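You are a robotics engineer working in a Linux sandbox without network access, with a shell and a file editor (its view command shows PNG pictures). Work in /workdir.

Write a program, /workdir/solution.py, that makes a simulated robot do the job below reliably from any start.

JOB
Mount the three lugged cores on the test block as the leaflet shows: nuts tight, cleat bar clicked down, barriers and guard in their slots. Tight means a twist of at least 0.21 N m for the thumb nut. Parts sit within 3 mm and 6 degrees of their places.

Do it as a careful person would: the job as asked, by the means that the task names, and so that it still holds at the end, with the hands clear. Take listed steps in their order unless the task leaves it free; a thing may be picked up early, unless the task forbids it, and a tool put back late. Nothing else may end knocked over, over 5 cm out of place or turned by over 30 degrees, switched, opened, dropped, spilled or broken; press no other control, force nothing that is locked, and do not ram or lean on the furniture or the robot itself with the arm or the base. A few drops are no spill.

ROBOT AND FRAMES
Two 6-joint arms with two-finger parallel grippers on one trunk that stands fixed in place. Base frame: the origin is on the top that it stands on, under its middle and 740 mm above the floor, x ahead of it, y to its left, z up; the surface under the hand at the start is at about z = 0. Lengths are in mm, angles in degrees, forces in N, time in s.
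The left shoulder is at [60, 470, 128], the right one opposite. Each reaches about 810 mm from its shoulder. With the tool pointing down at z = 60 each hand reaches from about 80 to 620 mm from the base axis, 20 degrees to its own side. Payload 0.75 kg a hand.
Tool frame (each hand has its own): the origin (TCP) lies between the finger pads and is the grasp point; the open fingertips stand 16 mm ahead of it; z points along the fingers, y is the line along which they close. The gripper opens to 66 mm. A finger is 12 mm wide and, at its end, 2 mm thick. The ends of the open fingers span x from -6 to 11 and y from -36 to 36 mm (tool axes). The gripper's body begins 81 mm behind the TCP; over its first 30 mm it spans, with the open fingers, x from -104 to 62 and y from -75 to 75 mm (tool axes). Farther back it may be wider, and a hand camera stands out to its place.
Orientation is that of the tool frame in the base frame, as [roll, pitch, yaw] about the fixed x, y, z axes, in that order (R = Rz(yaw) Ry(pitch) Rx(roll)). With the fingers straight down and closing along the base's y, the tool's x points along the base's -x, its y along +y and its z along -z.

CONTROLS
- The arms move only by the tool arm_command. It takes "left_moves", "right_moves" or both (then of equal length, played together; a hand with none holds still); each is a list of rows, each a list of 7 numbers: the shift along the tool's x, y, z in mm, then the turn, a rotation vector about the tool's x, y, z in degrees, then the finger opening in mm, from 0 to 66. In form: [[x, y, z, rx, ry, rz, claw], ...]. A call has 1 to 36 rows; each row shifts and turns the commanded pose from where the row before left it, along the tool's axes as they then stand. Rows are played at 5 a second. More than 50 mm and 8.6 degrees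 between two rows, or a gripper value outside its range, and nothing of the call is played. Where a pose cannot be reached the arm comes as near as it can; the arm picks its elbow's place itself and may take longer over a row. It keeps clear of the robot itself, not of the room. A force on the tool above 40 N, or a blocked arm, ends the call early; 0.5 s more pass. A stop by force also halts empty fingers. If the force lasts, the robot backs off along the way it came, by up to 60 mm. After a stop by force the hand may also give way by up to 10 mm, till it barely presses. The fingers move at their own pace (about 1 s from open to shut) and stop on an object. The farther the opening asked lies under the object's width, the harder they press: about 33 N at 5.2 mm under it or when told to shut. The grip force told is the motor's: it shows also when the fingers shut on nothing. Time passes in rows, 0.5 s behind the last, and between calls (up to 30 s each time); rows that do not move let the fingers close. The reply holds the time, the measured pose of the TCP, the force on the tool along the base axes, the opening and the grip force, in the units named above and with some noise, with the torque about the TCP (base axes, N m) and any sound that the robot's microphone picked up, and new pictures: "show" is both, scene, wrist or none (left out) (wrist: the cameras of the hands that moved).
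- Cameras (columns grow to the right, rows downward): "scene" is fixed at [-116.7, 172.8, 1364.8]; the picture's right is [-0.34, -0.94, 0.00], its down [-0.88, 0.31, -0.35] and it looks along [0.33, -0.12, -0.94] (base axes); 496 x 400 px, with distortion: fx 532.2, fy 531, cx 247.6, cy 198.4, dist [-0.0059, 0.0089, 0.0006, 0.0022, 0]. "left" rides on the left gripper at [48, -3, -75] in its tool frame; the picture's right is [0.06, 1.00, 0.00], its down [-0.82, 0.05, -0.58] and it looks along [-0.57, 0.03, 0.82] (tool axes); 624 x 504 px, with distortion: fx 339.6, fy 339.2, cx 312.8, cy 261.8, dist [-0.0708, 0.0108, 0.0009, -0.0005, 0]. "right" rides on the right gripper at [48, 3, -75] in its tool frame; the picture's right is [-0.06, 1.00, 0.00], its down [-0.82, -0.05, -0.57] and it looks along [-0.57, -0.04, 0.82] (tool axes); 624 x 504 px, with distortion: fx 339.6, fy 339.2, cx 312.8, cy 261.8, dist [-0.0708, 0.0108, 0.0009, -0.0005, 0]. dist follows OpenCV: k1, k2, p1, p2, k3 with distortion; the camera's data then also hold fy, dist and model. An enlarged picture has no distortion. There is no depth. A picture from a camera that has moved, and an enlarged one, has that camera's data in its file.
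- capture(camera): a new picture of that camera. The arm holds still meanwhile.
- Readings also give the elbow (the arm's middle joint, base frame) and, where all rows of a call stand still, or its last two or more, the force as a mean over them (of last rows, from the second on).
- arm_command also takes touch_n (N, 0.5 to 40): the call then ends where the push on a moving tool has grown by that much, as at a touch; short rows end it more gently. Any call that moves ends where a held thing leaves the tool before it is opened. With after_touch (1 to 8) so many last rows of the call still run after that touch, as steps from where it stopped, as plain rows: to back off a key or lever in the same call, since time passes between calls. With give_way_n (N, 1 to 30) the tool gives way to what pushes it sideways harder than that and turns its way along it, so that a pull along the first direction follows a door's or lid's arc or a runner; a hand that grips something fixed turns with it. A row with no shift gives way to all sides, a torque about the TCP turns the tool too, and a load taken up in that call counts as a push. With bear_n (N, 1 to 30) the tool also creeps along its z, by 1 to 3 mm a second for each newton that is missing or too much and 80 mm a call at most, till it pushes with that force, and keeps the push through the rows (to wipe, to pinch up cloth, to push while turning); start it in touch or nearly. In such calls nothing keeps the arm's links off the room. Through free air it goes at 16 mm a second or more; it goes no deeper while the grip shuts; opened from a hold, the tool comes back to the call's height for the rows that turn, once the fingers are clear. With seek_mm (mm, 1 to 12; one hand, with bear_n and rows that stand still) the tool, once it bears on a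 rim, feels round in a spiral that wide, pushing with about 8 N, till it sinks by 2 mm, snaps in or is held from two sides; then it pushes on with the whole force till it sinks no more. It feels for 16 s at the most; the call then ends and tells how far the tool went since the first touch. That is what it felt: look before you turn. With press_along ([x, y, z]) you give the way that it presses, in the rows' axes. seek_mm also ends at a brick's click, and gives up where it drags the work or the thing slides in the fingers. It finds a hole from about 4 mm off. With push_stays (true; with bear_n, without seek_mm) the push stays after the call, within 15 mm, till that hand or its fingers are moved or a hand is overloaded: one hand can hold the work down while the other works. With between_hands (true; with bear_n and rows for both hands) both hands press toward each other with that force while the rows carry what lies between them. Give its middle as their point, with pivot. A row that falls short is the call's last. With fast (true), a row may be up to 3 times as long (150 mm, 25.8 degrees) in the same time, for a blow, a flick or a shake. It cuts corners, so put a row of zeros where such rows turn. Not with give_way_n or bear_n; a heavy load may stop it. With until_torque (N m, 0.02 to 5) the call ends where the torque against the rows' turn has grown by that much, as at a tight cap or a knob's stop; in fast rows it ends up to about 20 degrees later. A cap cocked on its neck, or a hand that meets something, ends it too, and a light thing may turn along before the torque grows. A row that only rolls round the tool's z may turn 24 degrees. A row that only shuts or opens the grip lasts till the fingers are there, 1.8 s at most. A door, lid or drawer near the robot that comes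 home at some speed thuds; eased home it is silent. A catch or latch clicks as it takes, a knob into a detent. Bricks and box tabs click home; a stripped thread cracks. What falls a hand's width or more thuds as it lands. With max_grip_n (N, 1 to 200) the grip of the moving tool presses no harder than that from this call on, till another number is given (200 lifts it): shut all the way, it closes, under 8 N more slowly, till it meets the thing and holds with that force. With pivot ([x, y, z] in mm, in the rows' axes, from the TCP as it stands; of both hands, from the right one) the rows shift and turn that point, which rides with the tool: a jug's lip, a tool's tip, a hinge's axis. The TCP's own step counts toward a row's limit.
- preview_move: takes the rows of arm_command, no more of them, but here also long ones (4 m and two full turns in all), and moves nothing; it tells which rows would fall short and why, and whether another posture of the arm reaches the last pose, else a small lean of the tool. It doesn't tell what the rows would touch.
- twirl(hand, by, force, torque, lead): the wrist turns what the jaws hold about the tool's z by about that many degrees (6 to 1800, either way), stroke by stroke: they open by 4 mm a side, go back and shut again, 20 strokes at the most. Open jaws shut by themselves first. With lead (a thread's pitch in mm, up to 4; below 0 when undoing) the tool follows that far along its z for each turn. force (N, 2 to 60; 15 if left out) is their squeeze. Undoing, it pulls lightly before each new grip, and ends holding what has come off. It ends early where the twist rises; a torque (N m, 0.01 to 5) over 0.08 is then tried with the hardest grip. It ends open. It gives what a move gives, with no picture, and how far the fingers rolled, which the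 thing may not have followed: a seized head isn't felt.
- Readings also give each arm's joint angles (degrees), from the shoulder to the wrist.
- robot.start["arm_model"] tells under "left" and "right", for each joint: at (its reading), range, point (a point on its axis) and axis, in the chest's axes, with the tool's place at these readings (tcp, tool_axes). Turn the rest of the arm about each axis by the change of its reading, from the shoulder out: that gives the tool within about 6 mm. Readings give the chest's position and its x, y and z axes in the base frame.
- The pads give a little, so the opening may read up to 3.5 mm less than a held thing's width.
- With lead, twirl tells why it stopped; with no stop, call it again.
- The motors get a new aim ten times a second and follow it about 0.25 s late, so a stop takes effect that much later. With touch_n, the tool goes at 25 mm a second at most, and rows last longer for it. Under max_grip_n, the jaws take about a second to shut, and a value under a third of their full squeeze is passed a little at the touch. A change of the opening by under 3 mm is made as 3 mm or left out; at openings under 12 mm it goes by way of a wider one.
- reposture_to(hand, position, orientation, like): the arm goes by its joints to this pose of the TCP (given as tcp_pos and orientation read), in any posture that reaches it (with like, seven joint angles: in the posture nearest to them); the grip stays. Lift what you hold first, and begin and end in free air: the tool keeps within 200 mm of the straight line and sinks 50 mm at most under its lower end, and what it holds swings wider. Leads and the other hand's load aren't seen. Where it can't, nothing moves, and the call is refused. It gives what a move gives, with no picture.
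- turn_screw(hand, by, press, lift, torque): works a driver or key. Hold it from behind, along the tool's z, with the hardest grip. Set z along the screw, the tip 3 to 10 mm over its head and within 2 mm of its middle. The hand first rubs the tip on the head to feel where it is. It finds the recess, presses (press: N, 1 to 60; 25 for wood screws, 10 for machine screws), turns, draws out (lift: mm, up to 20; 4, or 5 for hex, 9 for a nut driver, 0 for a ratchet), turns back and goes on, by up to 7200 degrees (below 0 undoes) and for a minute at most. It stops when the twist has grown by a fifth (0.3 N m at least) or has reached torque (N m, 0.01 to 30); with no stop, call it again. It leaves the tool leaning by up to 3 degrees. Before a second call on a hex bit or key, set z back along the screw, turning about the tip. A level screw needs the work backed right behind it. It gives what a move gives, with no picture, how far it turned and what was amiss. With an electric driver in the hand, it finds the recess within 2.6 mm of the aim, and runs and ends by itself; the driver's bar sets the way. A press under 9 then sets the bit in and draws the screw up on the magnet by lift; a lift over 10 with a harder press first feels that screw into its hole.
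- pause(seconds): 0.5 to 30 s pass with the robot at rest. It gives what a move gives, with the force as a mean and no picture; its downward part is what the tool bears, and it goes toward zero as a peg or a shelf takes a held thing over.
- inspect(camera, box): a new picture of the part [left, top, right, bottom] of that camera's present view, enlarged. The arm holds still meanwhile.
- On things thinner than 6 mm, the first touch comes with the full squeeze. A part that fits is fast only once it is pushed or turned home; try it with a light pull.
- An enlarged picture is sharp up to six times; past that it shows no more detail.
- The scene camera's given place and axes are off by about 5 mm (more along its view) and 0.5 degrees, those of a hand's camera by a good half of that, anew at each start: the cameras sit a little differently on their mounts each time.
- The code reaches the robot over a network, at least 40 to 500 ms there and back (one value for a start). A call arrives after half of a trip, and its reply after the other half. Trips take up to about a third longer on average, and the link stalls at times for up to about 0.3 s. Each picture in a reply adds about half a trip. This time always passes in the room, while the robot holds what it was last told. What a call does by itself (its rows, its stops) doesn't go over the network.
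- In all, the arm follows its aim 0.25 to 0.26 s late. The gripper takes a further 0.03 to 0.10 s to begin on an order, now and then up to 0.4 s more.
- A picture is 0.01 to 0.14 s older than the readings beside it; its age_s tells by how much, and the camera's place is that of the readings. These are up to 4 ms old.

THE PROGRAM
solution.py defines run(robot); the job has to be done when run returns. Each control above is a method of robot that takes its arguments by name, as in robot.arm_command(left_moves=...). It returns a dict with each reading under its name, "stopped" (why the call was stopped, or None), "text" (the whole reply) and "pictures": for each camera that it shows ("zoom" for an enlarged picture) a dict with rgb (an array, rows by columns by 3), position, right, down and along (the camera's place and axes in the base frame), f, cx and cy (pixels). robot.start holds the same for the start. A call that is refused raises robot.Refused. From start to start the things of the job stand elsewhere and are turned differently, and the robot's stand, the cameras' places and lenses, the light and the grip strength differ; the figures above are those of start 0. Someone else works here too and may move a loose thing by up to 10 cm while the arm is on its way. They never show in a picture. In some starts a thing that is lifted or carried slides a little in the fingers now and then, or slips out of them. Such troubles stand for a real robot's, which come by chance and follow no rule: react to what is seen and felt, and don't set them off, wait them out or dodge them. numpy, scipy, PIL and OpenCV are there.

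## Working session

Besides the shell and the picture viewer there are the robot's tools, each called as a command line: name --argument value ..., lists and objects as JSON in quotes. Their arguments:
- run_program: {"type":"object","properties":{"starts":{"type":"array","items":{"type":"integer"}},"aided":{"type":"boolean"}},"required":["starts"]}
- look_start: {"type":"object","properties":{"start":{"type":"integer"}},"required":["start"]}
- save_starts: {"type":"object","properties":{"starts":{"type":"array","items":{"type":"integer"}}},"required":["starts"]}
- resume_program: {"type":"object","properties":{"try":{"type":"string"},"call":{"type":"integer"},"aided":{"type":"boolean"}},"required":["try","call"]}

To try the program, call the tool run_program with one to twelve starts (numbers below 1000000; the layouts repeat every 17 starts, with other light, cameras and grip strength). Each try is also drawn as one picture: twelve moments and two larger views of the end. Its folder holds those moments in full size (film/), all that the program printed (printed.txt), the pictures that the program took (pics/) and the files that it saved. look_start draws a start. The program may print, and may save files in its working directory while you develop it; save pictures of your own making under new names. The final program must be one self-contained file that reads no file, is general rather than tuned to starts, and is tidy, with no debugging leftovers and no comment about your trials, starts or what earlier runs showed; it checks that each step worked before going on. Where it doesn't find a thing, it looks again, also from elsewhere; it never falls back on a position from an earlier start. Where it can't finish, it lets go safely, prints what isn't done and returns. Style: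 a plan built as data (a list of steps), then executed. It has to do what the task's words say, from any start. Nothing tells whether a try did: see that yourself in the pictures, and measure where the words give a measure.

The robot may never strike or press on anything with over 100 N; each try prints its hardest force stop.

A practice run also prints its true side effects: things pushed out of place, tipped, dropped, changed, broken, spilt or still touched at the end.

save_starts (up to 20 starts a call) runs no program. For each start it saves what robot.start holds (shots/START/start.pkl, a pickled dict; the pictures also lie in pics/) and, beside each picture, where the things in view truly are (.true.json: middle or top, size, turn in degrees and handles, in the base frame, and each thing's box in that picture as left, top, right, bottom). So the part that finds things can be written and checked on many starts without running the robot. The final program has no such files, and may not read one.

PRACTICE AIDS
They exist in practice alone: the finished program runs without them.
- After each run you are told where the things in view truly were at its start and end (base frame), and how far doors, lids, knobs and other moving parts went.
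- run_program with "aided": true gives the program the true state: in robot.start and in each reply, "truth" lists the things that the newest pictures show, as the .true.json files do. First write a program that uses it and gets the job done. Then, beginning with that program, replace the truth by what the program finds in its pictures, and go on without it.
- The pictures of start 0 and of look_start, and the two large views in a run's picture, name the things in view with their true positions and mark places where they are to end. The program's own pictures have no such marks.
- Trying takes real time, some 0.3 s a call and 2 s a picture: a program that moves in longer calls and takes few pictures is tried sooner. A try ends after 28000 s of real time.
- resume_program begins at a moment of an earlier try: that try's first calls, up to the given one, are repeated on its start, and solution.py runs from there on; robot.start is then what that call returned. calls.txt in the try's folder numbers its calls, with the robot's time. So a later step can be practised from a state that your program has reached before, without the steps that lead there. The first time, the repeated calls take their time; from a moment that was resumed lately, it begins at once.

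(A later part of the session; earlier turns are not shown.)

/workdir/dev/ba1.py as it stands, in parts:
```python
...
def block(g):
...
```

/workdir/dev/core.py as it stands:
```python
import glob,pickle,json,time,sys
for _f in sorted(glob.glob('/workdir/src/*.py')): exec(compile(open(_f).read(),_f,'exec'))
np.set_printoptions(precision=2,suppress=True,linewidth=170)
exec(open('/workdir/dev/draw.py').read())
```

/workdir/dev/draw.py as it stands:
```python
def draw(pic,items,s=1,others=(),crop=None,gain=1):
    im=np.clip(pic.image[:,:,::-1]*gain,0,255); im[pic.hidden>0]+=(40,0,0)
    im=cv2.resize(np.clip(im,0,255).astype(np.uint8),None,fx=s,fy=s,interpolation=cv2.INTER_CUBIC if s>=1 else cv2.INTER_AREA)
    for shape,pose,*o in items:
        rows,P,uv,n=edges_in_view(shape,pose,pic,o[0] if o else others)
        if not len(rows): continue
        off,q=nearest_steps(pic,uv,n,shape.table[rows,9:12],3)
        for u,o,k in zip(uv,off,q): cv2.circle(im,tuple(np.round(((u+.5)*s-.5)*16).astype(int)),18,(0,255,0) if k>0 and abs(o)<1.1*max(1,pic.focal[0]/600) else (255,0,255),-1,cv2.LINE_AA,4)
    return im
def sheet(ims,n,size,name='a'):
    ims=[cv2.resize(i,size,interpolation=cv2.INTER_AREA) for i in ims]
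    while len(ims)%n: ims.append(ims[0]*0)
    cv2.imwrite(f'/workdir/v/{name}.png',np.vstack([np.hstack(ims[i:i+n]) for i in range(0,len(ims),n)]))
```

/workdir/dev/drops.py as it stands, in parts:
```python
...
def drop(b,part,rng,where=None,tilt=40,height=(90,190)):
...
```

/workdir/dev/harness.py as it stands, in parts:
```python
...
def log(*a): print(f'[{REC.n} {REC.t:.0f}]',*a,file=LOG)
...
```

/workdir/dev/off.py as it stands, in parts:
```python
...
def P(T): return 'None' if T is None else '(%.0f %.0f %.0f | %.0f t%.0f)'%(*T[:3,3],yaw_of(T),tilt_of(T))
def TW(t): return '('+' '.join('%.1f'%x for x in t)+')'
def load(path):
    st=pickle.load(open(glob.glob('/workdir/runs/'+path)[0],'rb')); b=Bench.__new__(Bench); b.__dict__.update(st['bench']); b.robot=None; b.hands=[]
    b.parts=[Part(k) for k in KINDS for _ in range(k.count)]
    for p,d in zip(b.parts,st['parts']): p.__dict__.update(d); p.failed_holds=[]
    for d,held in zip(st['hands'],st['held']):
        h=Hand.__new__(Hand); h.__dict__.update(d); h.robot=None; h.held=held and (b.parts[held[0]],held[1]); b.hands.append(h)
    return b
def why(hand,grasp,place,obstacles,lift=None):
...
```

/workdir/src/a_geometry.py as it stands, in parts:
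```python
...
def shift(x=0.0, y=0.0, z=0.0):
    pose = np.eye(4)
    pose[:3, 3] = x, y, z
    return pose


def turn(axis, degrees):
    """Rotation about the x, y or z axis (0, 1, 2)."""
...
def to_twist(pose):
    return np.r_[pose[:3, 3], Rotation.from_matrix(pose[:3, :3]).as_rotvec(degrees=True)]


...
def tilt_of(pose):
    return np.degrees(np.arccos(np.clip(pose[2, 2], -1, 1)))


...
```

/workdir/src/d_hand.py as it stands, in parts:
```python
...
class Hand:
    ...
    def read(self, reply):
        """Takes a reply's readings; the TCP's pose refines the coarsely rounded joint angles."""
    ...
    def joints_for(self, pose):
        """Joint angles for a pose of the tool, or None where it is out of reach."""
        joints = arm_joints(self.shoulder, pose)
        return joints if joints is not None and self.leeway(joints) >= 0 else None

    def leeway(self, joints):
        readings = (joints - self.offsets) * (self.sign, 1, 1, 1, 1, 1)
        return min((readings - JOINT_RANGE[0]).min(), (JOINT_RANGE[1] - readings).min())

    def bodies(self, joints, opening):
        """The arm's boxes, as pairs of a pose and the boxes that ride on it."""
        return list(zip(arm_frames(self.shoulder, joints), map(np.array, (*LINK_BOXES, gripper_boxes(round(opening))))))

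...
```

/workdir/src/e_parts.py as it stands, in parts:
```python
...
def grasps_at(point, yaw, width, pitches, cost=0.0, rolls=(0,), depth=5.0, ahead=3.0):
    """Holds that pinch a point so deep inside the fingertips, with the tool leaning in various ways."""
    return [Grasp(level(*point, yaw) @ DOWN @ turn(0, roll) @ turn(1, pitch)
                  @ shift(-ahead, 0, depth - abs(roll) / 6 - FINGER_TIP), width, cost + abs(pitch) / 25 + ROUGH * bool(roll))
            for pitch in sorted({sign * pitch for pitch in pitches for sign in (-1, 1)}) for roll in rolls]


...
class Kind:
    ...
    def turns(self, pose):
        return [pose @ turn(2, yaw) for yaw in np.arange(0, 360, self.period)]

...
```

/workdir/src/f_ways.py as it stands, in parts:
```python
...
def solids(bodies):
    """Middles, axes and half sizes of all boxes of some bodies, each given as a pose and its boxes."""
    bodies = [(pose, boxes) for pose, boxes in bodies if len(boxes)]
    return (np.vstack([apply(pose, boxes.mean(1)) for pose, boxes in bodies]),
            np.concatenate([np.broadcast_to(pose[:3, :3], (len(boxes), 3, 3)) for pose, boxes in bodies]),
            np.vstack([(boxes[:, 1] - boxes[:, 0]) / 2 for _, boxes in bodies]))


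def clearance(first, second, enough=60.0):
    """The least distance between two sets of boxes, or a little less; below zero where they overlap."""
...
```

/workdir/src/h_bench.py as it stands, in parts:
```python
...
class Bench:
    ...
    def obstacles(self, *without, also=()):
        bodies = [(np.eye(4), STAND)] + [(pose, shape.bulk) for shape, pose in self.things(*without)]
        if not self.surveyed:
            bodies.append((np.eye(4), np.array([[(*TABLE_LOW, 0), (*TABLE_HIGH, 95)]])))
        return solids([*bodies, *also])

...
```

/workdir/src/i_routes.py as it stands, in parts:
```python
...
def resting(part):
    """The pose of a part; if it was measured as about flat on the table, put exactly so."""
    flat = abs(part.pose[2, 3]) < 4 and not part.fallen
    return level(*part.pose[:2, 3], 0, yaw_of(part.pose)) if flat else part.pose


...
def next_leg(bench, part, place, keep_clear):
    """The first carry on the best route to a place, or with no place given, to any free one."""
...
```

```bash
cd /workdir; cat > solution.py <<'E'
exec(open('/workdir/dev/harness.py').read()); exec(open('/workdir/dev/slips.py').read()); CHOSEN[0]=(6,7,8,9)
E
cat > dev/dr.sh <<'E'
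#!/bin/bash
d=$(ls -d /workdir/runs/${1/_/*_start} | tail -1)
grep -E "${G:-STEP|DROP|FALLEN|anyhow|PICK|TROUBLE|RECOV|NOT F|again|STOP|drop failed|GO_IN F|Error}" $d/log.txt | grep -v until_torque | sed -E 's/grasp \([^)]*\) //; s/np.float64//g; s/\(.truth., //; s/ cost / c /; s/open [0-9.]* [0-9.]* //; s/(-?[0-9]+)\.[0-9] /\1 /g; s/STOP stopped in row/STOP/; s/; the commanded.*//; s/^\[([0-9]+) [0-9]+\]/\1/; s/, .\([-0-9. ]*\).\)$//' | awk -v a=${2:-0} -v b=${3:-9999} '$1>=a && $1<=b' | cut -c1-${W:-150} | head -${N:-90}
E
dev/dr.sh 040_15 190
```

```text
192 DROP blue core (306 -63 114 | -90 t0.3)
193 TROUBLE in move : the blue core slipped out of the fingers
194 STEP blue core on its stud
204  anyhow blue core* [198, 201, 204] 70 (376 60 26 | -89 t63.6) 207 281
204 FALLEN blue core (351 53 16.0) -> (376 60 26 | -89 t63.6) True [371.0, 52.0, 30.0], 66
204 TROUBLE in bring : neither hand can get at the fallen blue core
204 STEP blue core on its stud
206 TROUBLE in bring : neither hand can get at the fallen blue core
```

run_program --starts '[4,7,10,14]' --aided true

```text
start 4: the program ran to its end; ended at 2924 s after 1258 calls; force stops 0; side effects: none; picture: runs/041_start4/film.png
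truly, at the start (base frame, mm): lugged core middle [256.0, 338.0, 9.0], turned 23.0 degrees; lugged core middle [384.0, 333.0, 9.0], turned -174.0 degrees; lugged core middle [464.0, -25.0, 9.0], turned -7.0 degrees; phase barrier middle [315.0, -196.0, 42.0], turned -100.0 degrees; phase barrier middle [304.0, -255.0, 42.0], turned -100.0 degrees; terminal guard middle [464.0, 375.0, 47.0], turned 91.0 degrees; thumb nut middle [174.0, 6.0, 9.0], turned -63.0 degrees; thumb nut middle [203.0, -264.0, 9.0], turned -3.0 degrees; thumb nut middle [575.0, -252.0, 9.0], turned 14.0 degrees; cleat bar middle [443.0, -231.0, 12.0], turned -93.0 degrees; slotted plywood holder middle [309.0, -226.0, 13.0], turned -100.0 degrees; leaflet middle [639.0, 108.0, 133.0], turned -89.0 degrees
truly, at the end (base frame, mm): lugged core middle [307.0, 0.0, 41.0], turned -90.0 degrees; lugged core middle [307.0, -75.0, 41.0], turned -90.0 degrees; lugged core middle [307.0, 76.0, 41.0], turned -90.0 degrees; phase barrier middle [370.0, -37.0, 42.0], turned -90.0 degrees; phase barrier middle [370.0, 38.0, 42.0], turned 90.0 degrees; terminal guard middle [370.0, 0.0, 59.0], turned -90.0 degrees; thumb nut middle [370.0, 75.0, 45.0], turned 80.0 degrees; thumb nut middle [370.0, 0.0, 45.0], turned -67.0 degrees; thumb nut middle [370.0, -75.0, 45.0], turned -6.0 degrees; cleat bar middle [265.0, 0.0, 63.0], turned -90.0 degrees; slotted plywood holder middle [308.0, -225.0, 13.0], turned -100.0 degrees

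start 7: the program ran to its end; ended at 2125 s after 918 calls; force stops 0; side effects: none; picture: runs/041_start7/film.png
truly, at the start (base frame, mm): lugged core middle [482.0, 135.0, 9.0], turned -14.0 degrees; lugged core middle [202.0, 175.0, 9.0], turned -9.0 degrees; lugged core middle [409.0, 277.0, 9.0], turned 60.0 degrees; phase barrier middle [347.0, -92.0, 42.0], turned -78.0 degrees; phase barrier middle [360.0, -151.0, 42.0], turned -78.0 degrees; terminal guard middle [493.0, 498.0, 47.0], turned -22.0 degrees; thumb nut middle [450.0, -250.0, 9.0], turned -6.0 degrees; thumb nut middle [191.0, -178.0, 9.0], turned 143.0 degrees; thumb nut middle [144.0, 77.0, 9.0], turned 9.0 degrees; cleat bar middle [136.0, -302.0, 12.0], turned -47.0 degrees; slotted plywood holder middle [353.0, -121.0, 13.0], turned -78.0 degrees; leaflet middle [650.0, 77.0, 133.0], turned -89.0 degrees
truly, at the end (base frame, mm): lugged core middle [308.0, 101.0, 41.0], turned -90.0 degrees; lugged core middle [306.0, 26.0, 41.0], turned -90.0 degrees; lugged core middle [308.0, 175.0, 41.0], turned -90.0 degrees; phase barrier middle [370.0, 138.0, 42.0], turned -90.0 degrees; phase barrier middle [370.0, 63.0, 42.0], turned -90.0 degrees; terminal guard middle [370.0, 100.0, 59.0], turned 90.0 degrees; thumb nut middle [370.0, 25.0, 45.0], turned -24.0 degrees; thumb nut middle [370.0, 100.0, 45.0], turned -131.0 degrees; thumb nut middle [370.0, 175.0, 45.0], turned -20.0 degrees; cleat bar middle [265.0, 100.0, 63.0], turned -90.0 degrees

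start 10: the program ran to its end; ended at 583 s after 252 calls; force stops 0; side effects: none; picture: runs/041_start10/film.png
truly, at the start (base frame, mm): lugged core middle [252.0, 126.0, 9.0], turned -53.0 degrees; lugged core middle [116.0, 271.0, 9.0], turned 40.0 degrees; lugged core middle [251.0, 280.0, 9.0], turned -5.0 degrees; phase barrier middle [276.0, -302.0, 42.0], turned -85.0 degrees; phase barrier middle [281.0, -361.0, 42.0], turned -85.0 degrees; terminal guard middle [408.0, 197.0, 47.0], turned -108.0 degrees; thumb nut middle [78.0, -46.0, 9.0], turned 147.0 degrees; thumb nut middle [34.0, -331.0, 9.0], turned -93.0 degrees; thumb nut middle [10.0, -115.0, 9.0], turned 70.0 degrees; cleat bar middle [386.0, -501.0, 12.0], turned 134.0 degrees; leaflet middle [518.0, -183.0, 133.0], turned -83.0 degrees; slotted plywood holder middle [278.0, -331.0, 13.0], turned -85.0 degrees
truly, at the end (base frame, mm): lugged core middle [206.0, -100.0, 41.0], turned -90.0 degrees; lugged core middle [208.0, -174.0, 41.0], turned -90.0 degrees; lugged core middle [208.0, -25.0, 41.0], turned -90.0 degrees; phase barrier middle [276.0, -302.0, 42.0], turned -85.0 degrees; phase barrier middle [281.0, -361.0, 42.0], turned -85.0 degrees; terminal guard middle [408.0, 197.0, 47.0], turned -108.0 degrees; thumb nut middle [78.0, -46.0, 9.0], turned 147.0 degrees; thumb nut middle [34.0, -331.0, 9.0], turned -93.0 degrees; thumb nut middle [10.0, -115.0, 9.0], turned 70.0 degrees; cleat bar middle [386.0, -501.0, 12.0], turned 134.0 degrees; slotted plywood holder middle [278.0, -331.0, 13.0], turned -85.0 degrees; leaflet middle [518.0, -183.0, 133.0], turned -83.0 degrees
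Stopped: neither hand can bring the thumb nut there. Not done: thumb nut tight on the red core; thumb nut tight on the yellow core; thumb nut tight on the blue core; cleat bar clicked down; barrier between red and yellow; barrier between yellow and blue; guard in its slots.

start 14: the program ran to its end; ended at 1680 s after 652 calls; force stops 0; side effects: none; picture: runs/041_start14/film.png
truly, at the start (base frame, mm): lugged core middle [122.0, 139.0, 9.0], turned -13.0 degrees; lugged core middle [486.0, 531.0, 9.0], turned 77.0 degrees; lugged core middle [241.0, 406.0, 9.0], turned -84.0 degrees; phase barrier middle [375.0, -49.0, 42.0], turned -112.0 degrees; phase barrier middle [353.0, -105.0, 42.0], turned -112.0 degrees; terminal guard middle [464.0, 269.0, 47.0], turned 100.0 degrees; thumb nut middle [510.0, -32.0, 9.0], turned -99.0 degrees; thumb nut middle [332.0, -227.0, 9.0], turned 77.0 degrees; thumb nut middle [132.0, -175.0, 9.0], turned -173.0 degrees; cleat bar middle [557.0, -247.0, 12.0], turned 60.0 degrees; slotted plywood holder middle [364.0, -77.0, 13.0], turned -112.0 degrees; leaflet middle [657.0, 195.0, 133.0], turned -90.0 degrees
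truly, at the end (base frame, mm): lugged core middle [308.0, 150.0, 41.0], turned -90.0 degrees; lugged core middle [308.0, 75.0, 41.0], turned -90.0 degrees; lugged core middle [308.0, 225.0, 41.0], turned -90.0 degrees; phase barrier middle [394.0, 114.0, 37.0], turned 52.0 degrees; phase barrier middle [350.0, -110.0, 42.0], turned -112.0 degrees; terminal guard middle [464.0, 269.0, 47.0], turned 100.0 degrees; thumb nut middle [370.0, 225.0, 45.0], turned -71.0 degrees; thumb nut middle [370.0, 150.0, 45.0], turned 125.0 degrees; thumb nut middle [370.0, 75.0, 45.0], turned -25.0 degrees; cleat bar middle [265.0, 150.0, 63.0], turned 90.0 degrees
Stopped: neither hand can get at the fallen barrier. Not done: barrier between red and yellow; barrier between yellow and blue; guard in its slots.
```

```bash
cd /workdir; G="DROP|FALLEN|PICK|TROUBLE|STOP|GO_IN F" ; export G; dev/dr.sh 041_4 560; echo; dev/dr.sh 041_7 560; echo; dev/dr.sh 041_14 530; echo; dev/dr.sh 041_10 170
```

```text
573 PICK barrier right c 0 2 (319 -194 11 | -100 t1.2) -> (372 38 12 | 90 t0.0) 
587 DROP barrier (360 -82 179 | 7 t22.4)
588 TROUBLE in move : the barrier slipped out of the fingers
598 FALLEN barrier (304 -226 16.0) -> (271 -215 27 | 7 t89.0) True [297.0, -212.0, 28.0], 90
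598 PICK barrier right c 2 0 (271 -215 27 | 7 t89.0) -> (290 -410 1 | -90 t90.0) RELAY
630 FALLEN barrier (289 -439 2.2) -> (290 -470 2 | 89 t88.7) True [285.0, -441.0, 2.0], 90
630 PICK barrier right c 1 0 (290 -470 2 | -90 t88.7) -> (403 -111 46 | -89 t90.0) RELAY
658  GO_IN False (-2 12 -1 0 -0 -0.9) F [-0.5, -1.3, 9.2]
670  GO_IN False (-2 13 -0 -0 -0 -1.1) F [-1.0, -1.4, 10.1]
684  GO_IN False (-2 14 -1 0 -0 -0.9) F [-0.2, -1.4, 10.2]
696  GO_IN False (-2 13 -1 0 -0 -1.0) F [2.0, -0.3, 9.2]
711  GO_IN False (-5 10 -1 -0 -2 1.9) F [-2.0, -1.3, 17.4]
728  GO_IN False (-4 11 -1 0 0 1.0) F [-2.5, -2.3, 10.6]
740 TROUBLE in bring : the barrier doesn't go into its place
742 PICK barrier right c 0 2 (309 -253 11 | -100 t1.0) -> (372 38 12 | 90 t0.0) 
744 TROUBLE in sight_part : the barrier is no longer where it was
790 FALLEN barrier (327 -254 16.0) -> (306 -257 12 | 79 t10.1) True [300.0, -263.0, 42.0], 10
790 PICK barrier right c 0 0 (306 -257 12 | -100 t10.1) -> (308 -254 11 | -99 t1.1) RELAY
816  GO_IN False (-2 1 13 0 0 -0.0) F [-0.4, -1.6, 21.1]
829  GO_IN False (-2 1 14 0 0 -0.1) F [0.1, -2.0, 20.6]
841  GO_IN False (-2 1 13 0 0 -0.0) F [0.4, -0.6, 18.8]
855  GO_IN False (-2 2 14 0 0 -0.1) F [1.0, -0.9, 20.3]
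867  GO_IN False (-2 1 13 0 0 -0.1) F [0.9, -1.4, 20.1]
880  GO_IN False (-2 1 12 0 0 0.1) F [-0.5, -1.4, 20.2]
898 TROUBLE in bring : the barrier doesn't go into its place
900 PICK barrier right c 0 0 (306 -257 11 | 79 t10.0) -> (308 -254 11 | 80 t1.1) RELAY
926  GO_IN False (2 -2 13 -0 -0 -0.3) F [0.7, -2.1, 20.0]
939  GO_IN False (3 -2 14 -0 -0 -0.0) F [-0.4, -2.3, 24.1]
951  GO_IN False (3 -1 13 -0 -0 0.5) F [0.7, -2.3, 19.5]
974 FALLEN barrier (308 -254 41.6) -> (306 -250 11 | 80 t0.6) False [302.0, -252.0, 42.0], 0
974 PICK barrier right c 0 2 (306 -250 11 | -99 t0.6) -> (372 38 12 | 90 t0.0) 
1009 PICK barrier right c 1 0 (291 -471 5 | -90 t89.1) -> (347 -201 47 | -100 t90.7) RELAY
1023 DROP barrier (346 -200 102 | -100 t90.7)
1024 TROUBLE in move : the barrier slipped out of the fingers
1034 FALLEN barrier (307 -157 16.0) -> (278 -147 20 | -31 t87.3) True [303.0, -158.0, 22.0], 88
1034 PICK barrier right c 1 0 (278 -147 20 | 148 t87.3) -> (337 -260 47 | -100 t90.7) RELAY
1072 FALLEN barrier (306 -254 45.9) -> (335 -258 46 | 80 t89.9) True [302.0, -253.0, 47.0], 90
1072 PICK barrier right c 0 0 (335 -258 46 | -99 t89.9) -> (308 -254 11 | -99 t1.1) RELAY
1109 FALLEN barrier (308 -254 41.5) -> (308 -254 11 | -100 t1.2) False [303.0, -254.0, 42.0], 0
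1109 PICK barrier right c 0 1 (308 -254 11 | -100 t1.2) -> (373 -36 12 | -89 t0.0) 
1143 TROUBLE in check : the barrier doesn't sit in its place
1147 PICK barrier right c 1 1 (374 -36 8 | -89 t1.4) -> (373 -36 12 | -89 t0.0) 
1151 TROUBLE in sight_part : the barrier is no longer where it was
1156 PICK barrier right c 1 1 (374 -36 8 | -90 t1.5) -> (373 -36 12 | -89 t0.0) 
1192 PICK guard left c 0 0 (130 240 0 | 0 t0.0) -> (373 1 12 | 90 t0.0) 
1206 DROP guard (275 84 128 | 52 t3.0)
1207 TROUBLE in move : the guard slipped out of the fingers
1218 FALLEN guard (258 99 16.0) -> (236 126 0 | 23 t0.1) False [234.0, 127.0, 47.0], 0
1218 PICK guard left c 0 0 (236 126 0 | -156 t0.0) -> (373 1 12 | -89 t0.0) 

578 PICK barrier right c 0 1 (350 -86 11 | -76 t0.5) -> (371 -6 12 | -89 t0.0) RELAY
592 DROP barrier (359 -60 66 | -80 t0.3)
593 TROUBLE in move : the barrier slipped out of the fingers
607 FALLEN barrier (362 -70 16.0) -> (351 -86 12 | -76 t0.3) False [348.0, -91.0, 42.0], 0
607 PICK barrier right c 0 1 (351 -86 12 | -76 t0.3) -> (371 -6 12 | 90 t0.0) RELAY
635 PICK barrier left c 2 1 (370 -6 11 | 91 t0.3) -> (368 143 12 | -89 t0.0) 
676 PICK barrier right c 0 3 (364 -144 11 | 103 t0.5) -> (370 68 12 | 90 t0.0) 
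690 DROP barrier (364 -141 144 | 103 t0.5)
691 TROUBLE in move : the barrier slipped out of the fingers
703 FALLEN barrier (376 -126 16.0) -> (363 -145 11 | 102 t0.6) False [358.0, -151.0, 42.0], 0
703 PICK barrier right c 0 3 (363 -145 11 | -77 t0.6) -> (370 68 12 | -89 t0.0) 
737  GO_IN False (-2 1 12 0 -0 0.3) F [6.2, 15.8, 8.3]
751  GO_IN False (-3 1 14 1 0 0.0) F [4.5, 11.9, 11.6]
776 PICK guard left c 0 0 (482 509 0 | -21 t0.0) -> (369 105 12 | -89 t0.0) 
790 DROP guard (485 493 148 | -24 t0.8)
791 TROUBLE in move : the guard slipped out of the fingers
801 FALLEN guard (395 600 16.0) -> None True [([420.0, 288.0, 40.0], 138)])
807 FALLEN guard (420 310 16.0) -> (413 264 76 | -0 t138.2) True [420.0, 288.0, 40.0], 138
807 PICK guard left c 1 1 (413 264 76 | 179 t138.2) -> (364 440 35 | 90 t90.0) RELAY
839 FALLEN guard (408 437 38.6) -> (362 439 36 | 89 t90.4) True [418.0, 430.0, 35.0], 90
839 PICK guard left c 0 0 (362 439 36 | -90 t90.4) -> (370 440 0 | -120 t0.0) RELAY
877 FALLEN guard (371 441 44.5) -> (372 444 0 | -119 t0.6) False [381.0, 437.0, 47.0], 0
877 PICK guard left c 0 0 (372 444 0 | 60 t0.0) -> (369 105 12 | -89 t0.0) 

541 DROP cleat bar (454 2 121 | 77 t0.6)
542 TROUBLE in move : the cleat bar slipped out of the fingers
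551 FALLEN cleat bar (503 -93 16.0) -> (511 -95 -0 | 72 t0.2) False [504.0, -97.0, 12.0], 0
551 PICK cleat bar right c 0 1 (511 -95 0 | 72 t0.0) -> (269 150 50 | 90 t0.0) 
555 TROUBLE in sight_part : the cleat bar is no longer where it was
562 PICK cleat bar right c 1 1 (441 -79 0 | -105 t0.0) -> (210 -40 0 | -60 t0.0) RELAY
590 PICK cleat bar left c 1 0 (211 -40 0 | -60 t0.0) -> (269 150 50 | -89 t0.0) 
625 PICK barrier left c 1 1 (382 -47 11 | 67 t0.9) -> (374 189 12 | -89 t0.0) 
640 DROP barrier (398 64 98 | 167 t19.2)
641 TROUBLE in move : the barrier slipped out of the fingers
650 FALLEN barrier (403 113 16.0) -> (382 139 30 | 93 t78.6) True [394.0, 114.0, 37.0], 102
650 TROUBLE in bring : neither hand can get at the fallen barrier
652 TROUBLE in bring : neither hand can get at the fallen barrier

181 PICK blue core left c 1 0 (118 271 0 | 39 t0.0) -> (210 80 0 | -90 t0.0) RELAY
207 PICK blue core right c 1 0 (211 80 0 | -89 t0.0) -> (210 -174 32 | -89 t0.0) 
210 TROUBLE in sight_part : the blue core is no longer where it was
217 PICK blue core right c 1 0 (274 75 0 | -89 t0.0) -> (210 -174 32 | -89 t0.0) 
251 TROUBLE in bring : neither hand can bring the thumb nut there
252 TROUBLE in bring : neither hand can bring the thumb nut there
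```

```bash
cd /workdir; cat dev/rg.sh; dev/rg.sh 041_4 630 686 | cut -c1-170; echo; dev/rg.sh 041_4 790 830 | cut -c1-170
```

```text
#!/bin/bash
d=$(ls -d /workdir/runs/${1/_/*_start} | tail -1)
awk -F'[][ ]' -v a=$2 -v b=$3 '$2>=a && $2<=b' $d/log.txt | grep -v "[0-9]  stops so far\|STATE" | sed "s/, 'press_along': \[[^]]*\]//; s/the commanded pose is now the measured one.*//" | cut -c1-${W:-170} | head -${N:-60}
[630 1625]  anyhow barrier* [625, 627, 630] 70 (290.3 -410.6 2.5 | -90.3 t91.3) 180 180
[630 1625] FALLEN barrier (289.9 -439.5 2.2) -> (290.1 -470.3 2.0 | 89.9 t88.7) True ('truth', [285.0, -441.0, 2.0], 90, '(290.2 -440.4 2.6)')
[630 1625] PICK barrier right grasp (11.9 9.6 30.0 83.1 -41.0 -41.0) cost 1.8 0.7 open 66.0 66.0 (290.1 -470.3 2.0 | -90.1 t88.7) -> (403.8 -111.2 46.8 | -89.6 t90.0) REL
[632 1650]  part (-0.8 -0.1 -0.2 -0.0 -0.2 -0.3) 60 60
[634 1651]  part (-0.7 -0.1 0.1 0.0 -0.2 -0.3) 60 60
[637 1656]  settled 2 el 116 (0.0 0.0 -0.1) (-0.1 0.0 0.1)
[639 1660]  lowered 1.5 True F [3.4, -0.7, 11.8]
[643 1667]  hold (-0.9 0.0 0.4 0.1 0.2 0.1) 54 54 w 58.8
[645 1673]  hold (-0.9 0.0 0.4 0.1 0.2 0.1) 49 53 w 58.8
[645 1673]    block (0.0 -0.0 -0.2 -0.0 0.0 0.1) 63 73 part off (-2.0 53.0 4.0 0.2 0.3 0.1)
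[647 1675]  hold (-0.9 0.0 0.4 0.1 0.2 0.1) 47 52 w 58.8
[647 1675]    block (-0.0 -0.1 0.0 0.0 0.0 0.0) 101 101 part off (0.8 30.7 -1.5 -0.0 -0.2 0.0)
[650 1686]  ASIDE bias (1.4 -1.0 -0.4 0.0 -0.3 1.3) 44 44 block (-0.1 0.4 0.1 0.0 0.0 0.1) 174 203 pic 649
[652 1688]  hold (-0.9 0.0 0.4 0.1 0.2 0.1) 47 52 w 58.8
[652 1688]    block (-0.1 -0.0 0.0 0.0 0.1 0.0) 95 100 part off (0.1 20.2 0.5 -0.4 -0.1 0.1)
[656 1695]  settled 4 el 115 (-0.2 0.3 -0.1) (-0.3 0.3 1.0)
[658 1698]  GO_IN False (-2.4 12.8 -1.1 0.0 -0.4 -0.9) F [-0.5, -1.3, 9.2]
[661 1701]  hold (-0.9 0.0 0.4 0.1 0.2 0.1) 47 52 w 58.8
[661 1701]    block (-0.1 -0.1 0.1 0.0 0.1 0.1) 99 101 part off (0.0 29.5 1.4 -0.2 -0.1 -0.1)
[664 1712]  ASIDE bias (2.5 -0.3 -1.0 0.1 -0.6 0.7) 42 42 block (-0.1 0.1 0.1 0.0 0.1 0.1) 171 205 pic 663
[666 1713]  hold (-0.9 0.0 0.4 0.1 0.2 0.1) 46 53 w 58.8
[666 1713]    block (0.0 0.0 -0.1 0.1 0.0 0.0) 95 98 part off (0.1 21.2 -0.3 0.1 0.2 0.3)
[668 1717]  settled 2 el 115 (-0.5 0.3 -0.7) (-0.1 0.1 1.0)
[670 1720]  GO_IN False (-2.4 13.6 -0.5 -0.0 -0.5 -1.1) F [-1.0, -1.4, 10.1]
[673 1722]  hold (-0.9 0.0 0.4 0.1 0.2 0.1) 48 52 w 58.8
[673 1722]    block (-0.1 -0.0 -0.1 0.0 0.0 0.0) 100 100 part off (0.0 31.3 -0.4 0.0 -0.1 -0.2)
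[676 1734]  ASIDE bias (2.1 0.9 -2.0 0.1 -0.9 0.5) 44 44 block (-0.1 0.2 0.3 -0.0 0.1 0.1) 168 199 pic 675
[678 1735]  hold (-0.9 0.0 0.4 0.1 0.2 0.1) 46 53 w 58.8
[678 1735]    block (-0.1 0.1 -0.2 0.1 0.0 0.0) 95 103 part off (1.3 20.9 0.6 -0.1 0.1 0.1)
[682 1742]  settled 4 el 114 (-0.1 0.0 -0.6) (-0.5 0.6 1.4)
[684 1745]  GO_IN False (-2.8 14.9 -1.4 0.1 -0.5 -0.9) F [-0.2, -1.4, 10.2]

[790 1972]  anyhow barrier* [785, 787, 790] 70 (304.4 -267.5 71.3 | -100.1 t169.9) 98 117
[790 1972] FALLEN barrier (327.0 -254.5 16.0) -> (306.2 -257.1 12.5 | 79.8 t10.1) True ('truth', [300.0, -263.0, 42.0], 10, '(305.3 -262.3 41.9)')
[790 1972] PICK barrier right grasp (0.0 3.0 58.0 -127.3 127.3 0.0) cost 0.8 0.1 open 26 26 (306.2 -257.1 12.5 | -100.2 t10.1) -> (308.3 -254.7 11.6 | -99.9 t1.1) RELAY
[792 1983]  part (0.1 1.2 -0.2 0.2 0.0 0.5) 36 55
[794 1985]  part (-0.1 -1.5 -0.5 -0.1 -0.0 0.0) 33 55
[797 1990]  settled 2 el 123 (0.2 0.3 -0.1) (0.1 0.1 -0.1)
[799 1994]  lowered -1.1 True F [1.6, 0.3, 4.6]
[805 2002]    block  33 55 part off (0.4 0.9 54.5 0.3 0.2 0.3)
[807 2004]    block  33 55 part off (-0.6 -0.5 30.1 -0.3 -0.1 -0.1)
[810 2015]  ASIDE bias (0.6 0.1 0.5 -0.3 0.1 -0.2) 48 52 barrier (255.7 -22.3 42.2 0.2 0.7 -10.5) 48 52 pic 809
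[812 2016]    block  48 52 part off (-0.3 0.4 20.7 -0.2 -0.1 -0.2)
[814 2020]  settled 2 el 118 (-0.0 -0.5 -0.6) (0.3 -0.1 0.1)
[816 2023]  GO_IN False (-2.1 1.6 13.9 0.6 0.3 -0.0) F [-0.4, -1.6, 21.1]
[819 2025]    block  48 52 part off (-0.4 0.3 30.2 0.2 -0.1 -0.0)
[822 2036]  ASIDE bias (1.3 1.0 0.7 -1.3 -0.1 -0.2) 47 52 barrier (256.3 -20.7 42.1 -0.1 0.6 -10.3) 47 52 pic 821
[824 2038]    block  47 52 part off (-0.6 -0.1 21.8 -0.5 0.1 0.0)
[827 2043]  settled 3 el 119 (-0.0 -0.4 -0.7) (0.3 -0.0 0.1)
[829 2046]  GO_IN False (-2.0 1.8 14.2 0.7 0.5 -0.1) F [0.1, -2.0, 20.6]
```

```bash
cd /workdir; cat > /tmp/t.py <<'E'
import sys; sys.path.insert(0,'/workdir/dev')
from off import *
import collections
b=load('041_start10/state_3.pkl'); print(P(b.block),[TW(h.offsets) for h in b.hands])
for part in b.parts:
    if part.kind is NUT:
        ob=b.obstacles(part); print(P(part.pose))
        for h in b.hands:
            c=collections.Counter(why(h,g,T,ob) for g in NUT.grasps for T in NUT.turns(resting(part))); print('  ',h.side,dict(c))
        try: leg=next_leg(b,part,b.block@PLAN[3].place@shift(z=7),()); print('  ',leg.hand.side,leg.pick.cost,leg.drop.cost,leg.last,TW(to_twist(leg.grasp.pose)))
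        except Trouble as e: print(e)
E
OMP_NUM_THREADS=1 python3 /tmp/t.py
```

```text
(228 -100 0 | -90 t0) ['(0.1 0.0 -0.1 0.2 -0.2 1.4)', '(-0.5 -0.3 -0.2 1.3 -0.4 0.9)']
(37 -331 -1 | -1 t0)
   left {'far': 408}
   right {'joint0@0': 311, 'joint2@0': 43, 'obst': 39, 'ok': 5, 'table': 10}
   right 3.7704896968555808 1.0722678250775695 True (-6.3 0.0 21.1 0.0 140.0 0.0)
(14 -116 -1 | -4 t0)
   left {'far': 223, 'joint0@0': 183, 'joint3@0': 2}
   right {'joint0@0': 378, 'joint3@0': 8, 'ok': 8, 'obst': 5, 'table': 9}
   right 2.6749996347625427 1.0722678250775695 True (-6.3 0.0 21.1 0.0 140.0 0.0)
(81 -45 -1 | 3 t0)
   left {'joint0@0': 287, 'far': 74, 'obst': 30, 'joint3@0': 6, 'table': 11}
   right {'joint0@0': 336, 'joint3@0': 10, 'obst': 48, 'table': 14}
neither hand can bring the thumb nut there
```

```bash
cd /workdir; cat > /tmp/t.py <<'E'
import sys; sys.path.insert(0,'/workdir/dev')
from off import *
import collections
b=load('041_start10/state_3.pkl')
part=[p for p in b.parts if p.kind is NUT][2]; print(P(part.pose))
th=[('stand',np.eye(4),STAND)]+[(p.kind.name,p.pose,p.kind.shape.bulk) for p in b.parts if p is not part]+[('block',b.block,BLOCK.bulk)]
res=[]
for h in b.hands:
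  for g in grasps_at((0,0,12),0,29,range(0,57,4),ahead=1,rolls=(0,-10,10,-20,20)):
    for T in [resting(part)@turn(2,y) for y in range(0,360,10)]:
        w=why(h,g,T,b.obstacles(part))
        if w in('obst','ok'):
            tool=T@g.pose; arms=[h.bodies(h.joints_for(shift(z=z)@tool),37) for z in (0,LIFT)]
            cl={n:min(clearance(solids(a[2:]),solids([(p,bx)])) for a in arms) for n,p,bx in th}
            n=min(cl,key=cl.get); res.append((cl[n],n,h.side,round(180-tilt_of(tool)),round(np.degrees(np.arcsin(tool[2,1]))),round(np.degrees(np.arctan2(-tool[1,2],-tool[0,2]))),np.round(tool[2,0],1),round(h.leeway(h.joints_for(tool)),1),round(cl['stand']),round(cl['block'])))
res.sort(key=lambda r:-r[0])
for r in res[:12]+[r for r in res if r[4]==0][:8]: print(r)
E
OMP_NUM_THREADS=1 python3 /tmp/t.py | sed 's/np.float64//g'; ls runs/041_start10/film | head -20; cat dev/plan.py
```

```text
(81 -45 -1 | 3 t0)
((3.4725750032759883), 'block', 'right', 28, 0, 13, (-0.5), (0.5), 12, 3)
((2.1173294113945857), 'red core', 'right', 26, 10, -28, (0.4), (1.1), 28, 13)
((1.6328587232464429), 'block', 'right', 31, -20, -45, (-0.4), (1.7), 28, 2)
((0.27635856675440706), 'block', 'right', 26, -10, 2, (-0.4), (0.7), 12, 0)
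((-0.2060377636126134), 'yellow core', 'right', 31, 20, -45, (0.4), (2.0), 29, 10)
((-0.21981722128161252), 'red core', 'left', 30, 10, 21, (-0.5), (0.1), 7, 3)
((-0.21981722128164094), 'red core', 'right', 30, 10, 21, (-0.5), (0.2), 7, 3)
((-0.6218900357423465), 'block', 'right', 26, -10, -28, (-0.4), (0.9), 15, -1)
((-0.674406862005732), 'red core', 'right', 24, 0, -7, (0.4), (0.4), 28, 13)
((-0.723641433245561), 'block', 'right', 26, 10, 2, (0.4), (0.9), 13, -1)
((-0.858831694382296), 'block', 'right', 31, 20, -55, (0.4), (0.2), 26, -1)
((-1.0339630878004762), 'block', 'right', 24, 0, -7, (-0.4), (0.1), 9, -1)
((3.4725750032759883), 'block', 'right', 28, 0, 13, (-0.5), (0.5), 12, 3)
((-0.674406862005732), 'red core', 'right', 24, 0, -7, (0.4), (0.4), 28, 13)
((-1.0339630878004762), 'block', 'right', 24, 0, -7, (-0.4), (0.1), 9, -1)
((-1.8521313636522692), 'red core', 'right', 28, 0, 13, (0.5), (0.7), 20, 10)
((-1.9753427832690171), 'yellow core', 'right', 28, 0, 3, (0.5), (1.6), 24, 9)
((-1.975342783269042), 'yellow core', 'right', 28, 0, 3, (-0.5), (1.4), 14, 3)
((-3.2174194393463864), 'red core', 'left', 32, 0, 13, (-0.5), (0.9), 18, -2)
((-3.2174194393465037), 'red core', 'right', 32, 0, 13, (-0.5), (1.9), 18, -2)
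00_0s.png
01_26s.png
02_66s.png
03_100s.png
04_123s.png
05_155s.png
06_227s.png
07_280s.png
08_344s.png
09_428s.png
10_563s.png
11_583s.png
"""plan.py LAYOUTS [seed=N] : offline planning of the whole job (parts teleport)"""
exec(open('/workdir/dev/off.py').read())
BL=pickle.load(open('/workdir/dev/blocks.pkl','rb'))
NAMES={'lugged core':None,'phase barrier':BARRIER,'terminal guard':GUARD,'thumb nut':NUT,'cleat bar':BAR,'slotted plywood holder':HOLDER}
def layout(i):
    have=[d for d in sorted(glob.glob('/workdir/runs/0*_start*/state_0.pkl')) if int(d.split('start')[1].split('/')[0])%17==i and d>'/workdir/runs/033']
    b=load((have[-1] if have else '/workdir/runs/034_start9/state_0.pkl').split('runs/')[1])
    if not have: b.block=level(*BL[i][:2,3],0,-90)
    t=json.load(open(f'/workdir/shots/{i}/pics/000_scene.true.json'))['things']; cores=list(CORES.values()); free=list(b.parts)
    for p in b.parts: p.pose=None; p.mounted=False
    for x in t:
        if x['name']=='leaflet':
            if not have: b.leaflet=level(*x['centre'][:2],0,x['yaw'])
            continue
        k=NAMES[x['name']] or cores.pop(0); p=next(p for p in free if p.kind is k); free.remove(p)
        p.pose=level(*x['centre'][:2],12 if k is BARRIER else 0,x['yaw'])
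    b.surveyed=True
    for h in b.hands: h.readings=h.joints_for(shift(270,490*h.sign,270)@DOWN)-h.offsets; h.width=66
    return b
OUT=[]; LEGS=[]
def teleport(b,h,tool):
    for hand,T in ((b.other(h),shift(270,-490*h.sign,270)@DOWN),(h,tool)):
        o=b.other(hand); g=hand.joints_for(T)
        if np.allclose(g,hand.joints): continue
        find_way(hand,g,b.obstacles(also=o.bodies(o.joints,o.width))); hand.readings=g-hand.offsets
def gname(g):
    z=g.pose[:3,2]; return '%.0f'%np.degrees(np.arccos(-z[2]))+('r' if abs(g.pose[2,1])>.05 else '')
def fake_run(c):
    l=c.leg; h=c.hand; b=c.bench; LEGS.append((c.kind.name,l))
    OUT.append('%s%s:%s%s(%.1f)'%('' if c.kind is STEP[0].kind else c.kind.name[:3]+'!',h.side[0].upper(),gname(l.grasp),'' if l.last else '>',l.cost))
    h.width=66; teleport(b,h,shift(z=getattr(l.pick,'lift',LIFT))@l.pick.tool); h.held=(c.part,inverse(l.grasp.pose)); c.part.pose=None; h.width=l.grasp.width
    try: teleport(b,h,shift(z=getattr(l.drop,'lift',LIFT))@l.drop.tool)
    finally: h.held=None; c.part.pose=l.drop.place; h.width=66
Carry.run=fake_run
def fake_t(t): OUT.append('T%s:%s/%d'%(t.hand.side[0].upper(),gname(t.grasp),t.sweep)); t.nut.pose=t.seat
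Tightening.run=fake_t
def check(*a): pass
Bench.take_stock=lambda b,k: None
STEP=[None]
def jostle(b,kind,rng):
    ps=[p for p in b.movable() if p.kind is kind]
    if not ps: return
    p=ps[rng.integers(len(ps))]
    for _ in range(50):
        a=rng.uniform(0,6.28); T=shift(*rng.uniform(40,100)*np.array([np.cos(a),np.sin(a)]))@p.pose@turn(2,rng.uniform(-25,25))
        if T[0,3]>-20 and clearance(solids([(T,p.kind.shape.bulk)]),b.obstacles(p))>8: p.pose=T; OUT.append('~'+P(T)); return
def job(i,seed=None):
    b=layout(i); OUT.clear(); t0=time.time(); rng=np.random.default_rng([i,seed or 0]); when=rng.integers(10) if seed else -1
    for n,step in enumerate(PLAN):
        STEP[0]=step; OUT.append('|')
        if n==when: jostle(b,step.kind,rng)
        try: mount(b,step)
        except Trouble as e: OUT.append('<<'+str(e)+'>>'); break
    return '%d%s %.0fs '%(i,'/%d'%seed if seed else '',time.time()-t0)+' '.join(OUT).replace('| ','|')
def job2(a): return job(*a)
if __name__=='__main__':
    from multiprocessing import Pool
    opt=dict(a.split('=') for a in sys.argv if '=' in a); ls=[int(a) for a in sys.argv[1:] if '=' not in a] or range(17)
    seeds=[int(s) for s in opt['seed'].split(',')] if 'seed' in opt else [None]
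    with Pool() as p:
        for l in p.imap(job2,[(i,s) for s in seeds for i in ls],1):
            if 'bad' not in opt or '<<' in l: print(l[:420],flush=True)
```

look_start --start 10

```text
time_s: 0.0
left_tcp_pos: [338.2, 99.4, 232.3]
left_orientation: [179.0, -0.7, 179.7]
left_ft_force: [-0.2, -0.7, 0.2]
left_torque: [0.0, 0.0, 0.01]
left_grip_width: 65.9
left_gripper_force: 0.1
left_joint angles: [53.1, 23.1, 0.0, 57.1, 0.0, 101.1, 52.7]
left_elbow: [162.9, 332.0, 381.0]
right_tcp_pos: [345.6, -234.2, 234.1]
right_orientation: [-179.3, -0.9, -179.8]
right_ft_force: [-0.3, -0.9, 0.4]
right_torque: [0.03, -0.01, 0.02]
right_grip_width: 65.9
right_gripper_force: 0.0
right_joint angles: [39.5, 2.9, 0.0, 85.3, 0.0, 92.9, 39.3]
right_elbow: [118.0, -422.0, 424.9]
chest position: [-0.0, -0.1, 127.9]
chest axes: [[1.0, 0.0, 0.0], [0.0, 1.0, 0.0], [0.0, 0.0, 1.0]]
pictures: runs/042_start10/pics/000_scene.png, runs/042_start10/pics/000_right.png, runs/042_start10/pics/000_left.png
```

View /workdir/runs/041_start10/film/11_583s.png

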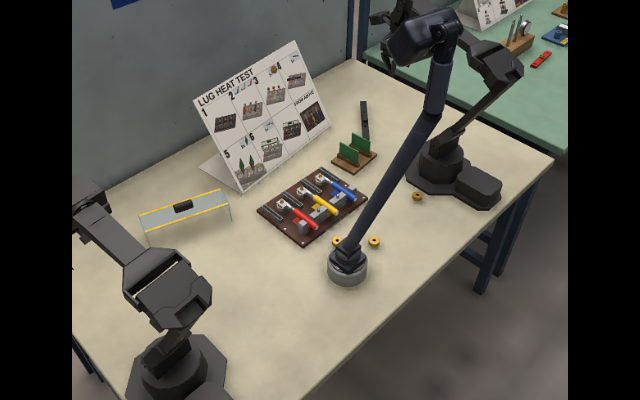

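View /workdir/runs/042_start10/pics/000_scene.png

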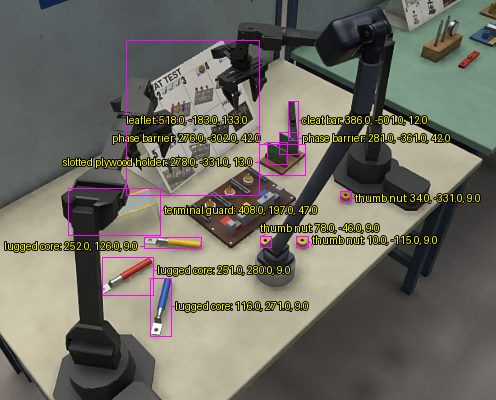

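```bash
cd /workdir/dev; python3 show.py 041_4 649 652 663 809 812 821 n=3 s=2 crop=160,110,460,390 z=0.85
```

```text
(no output)
```

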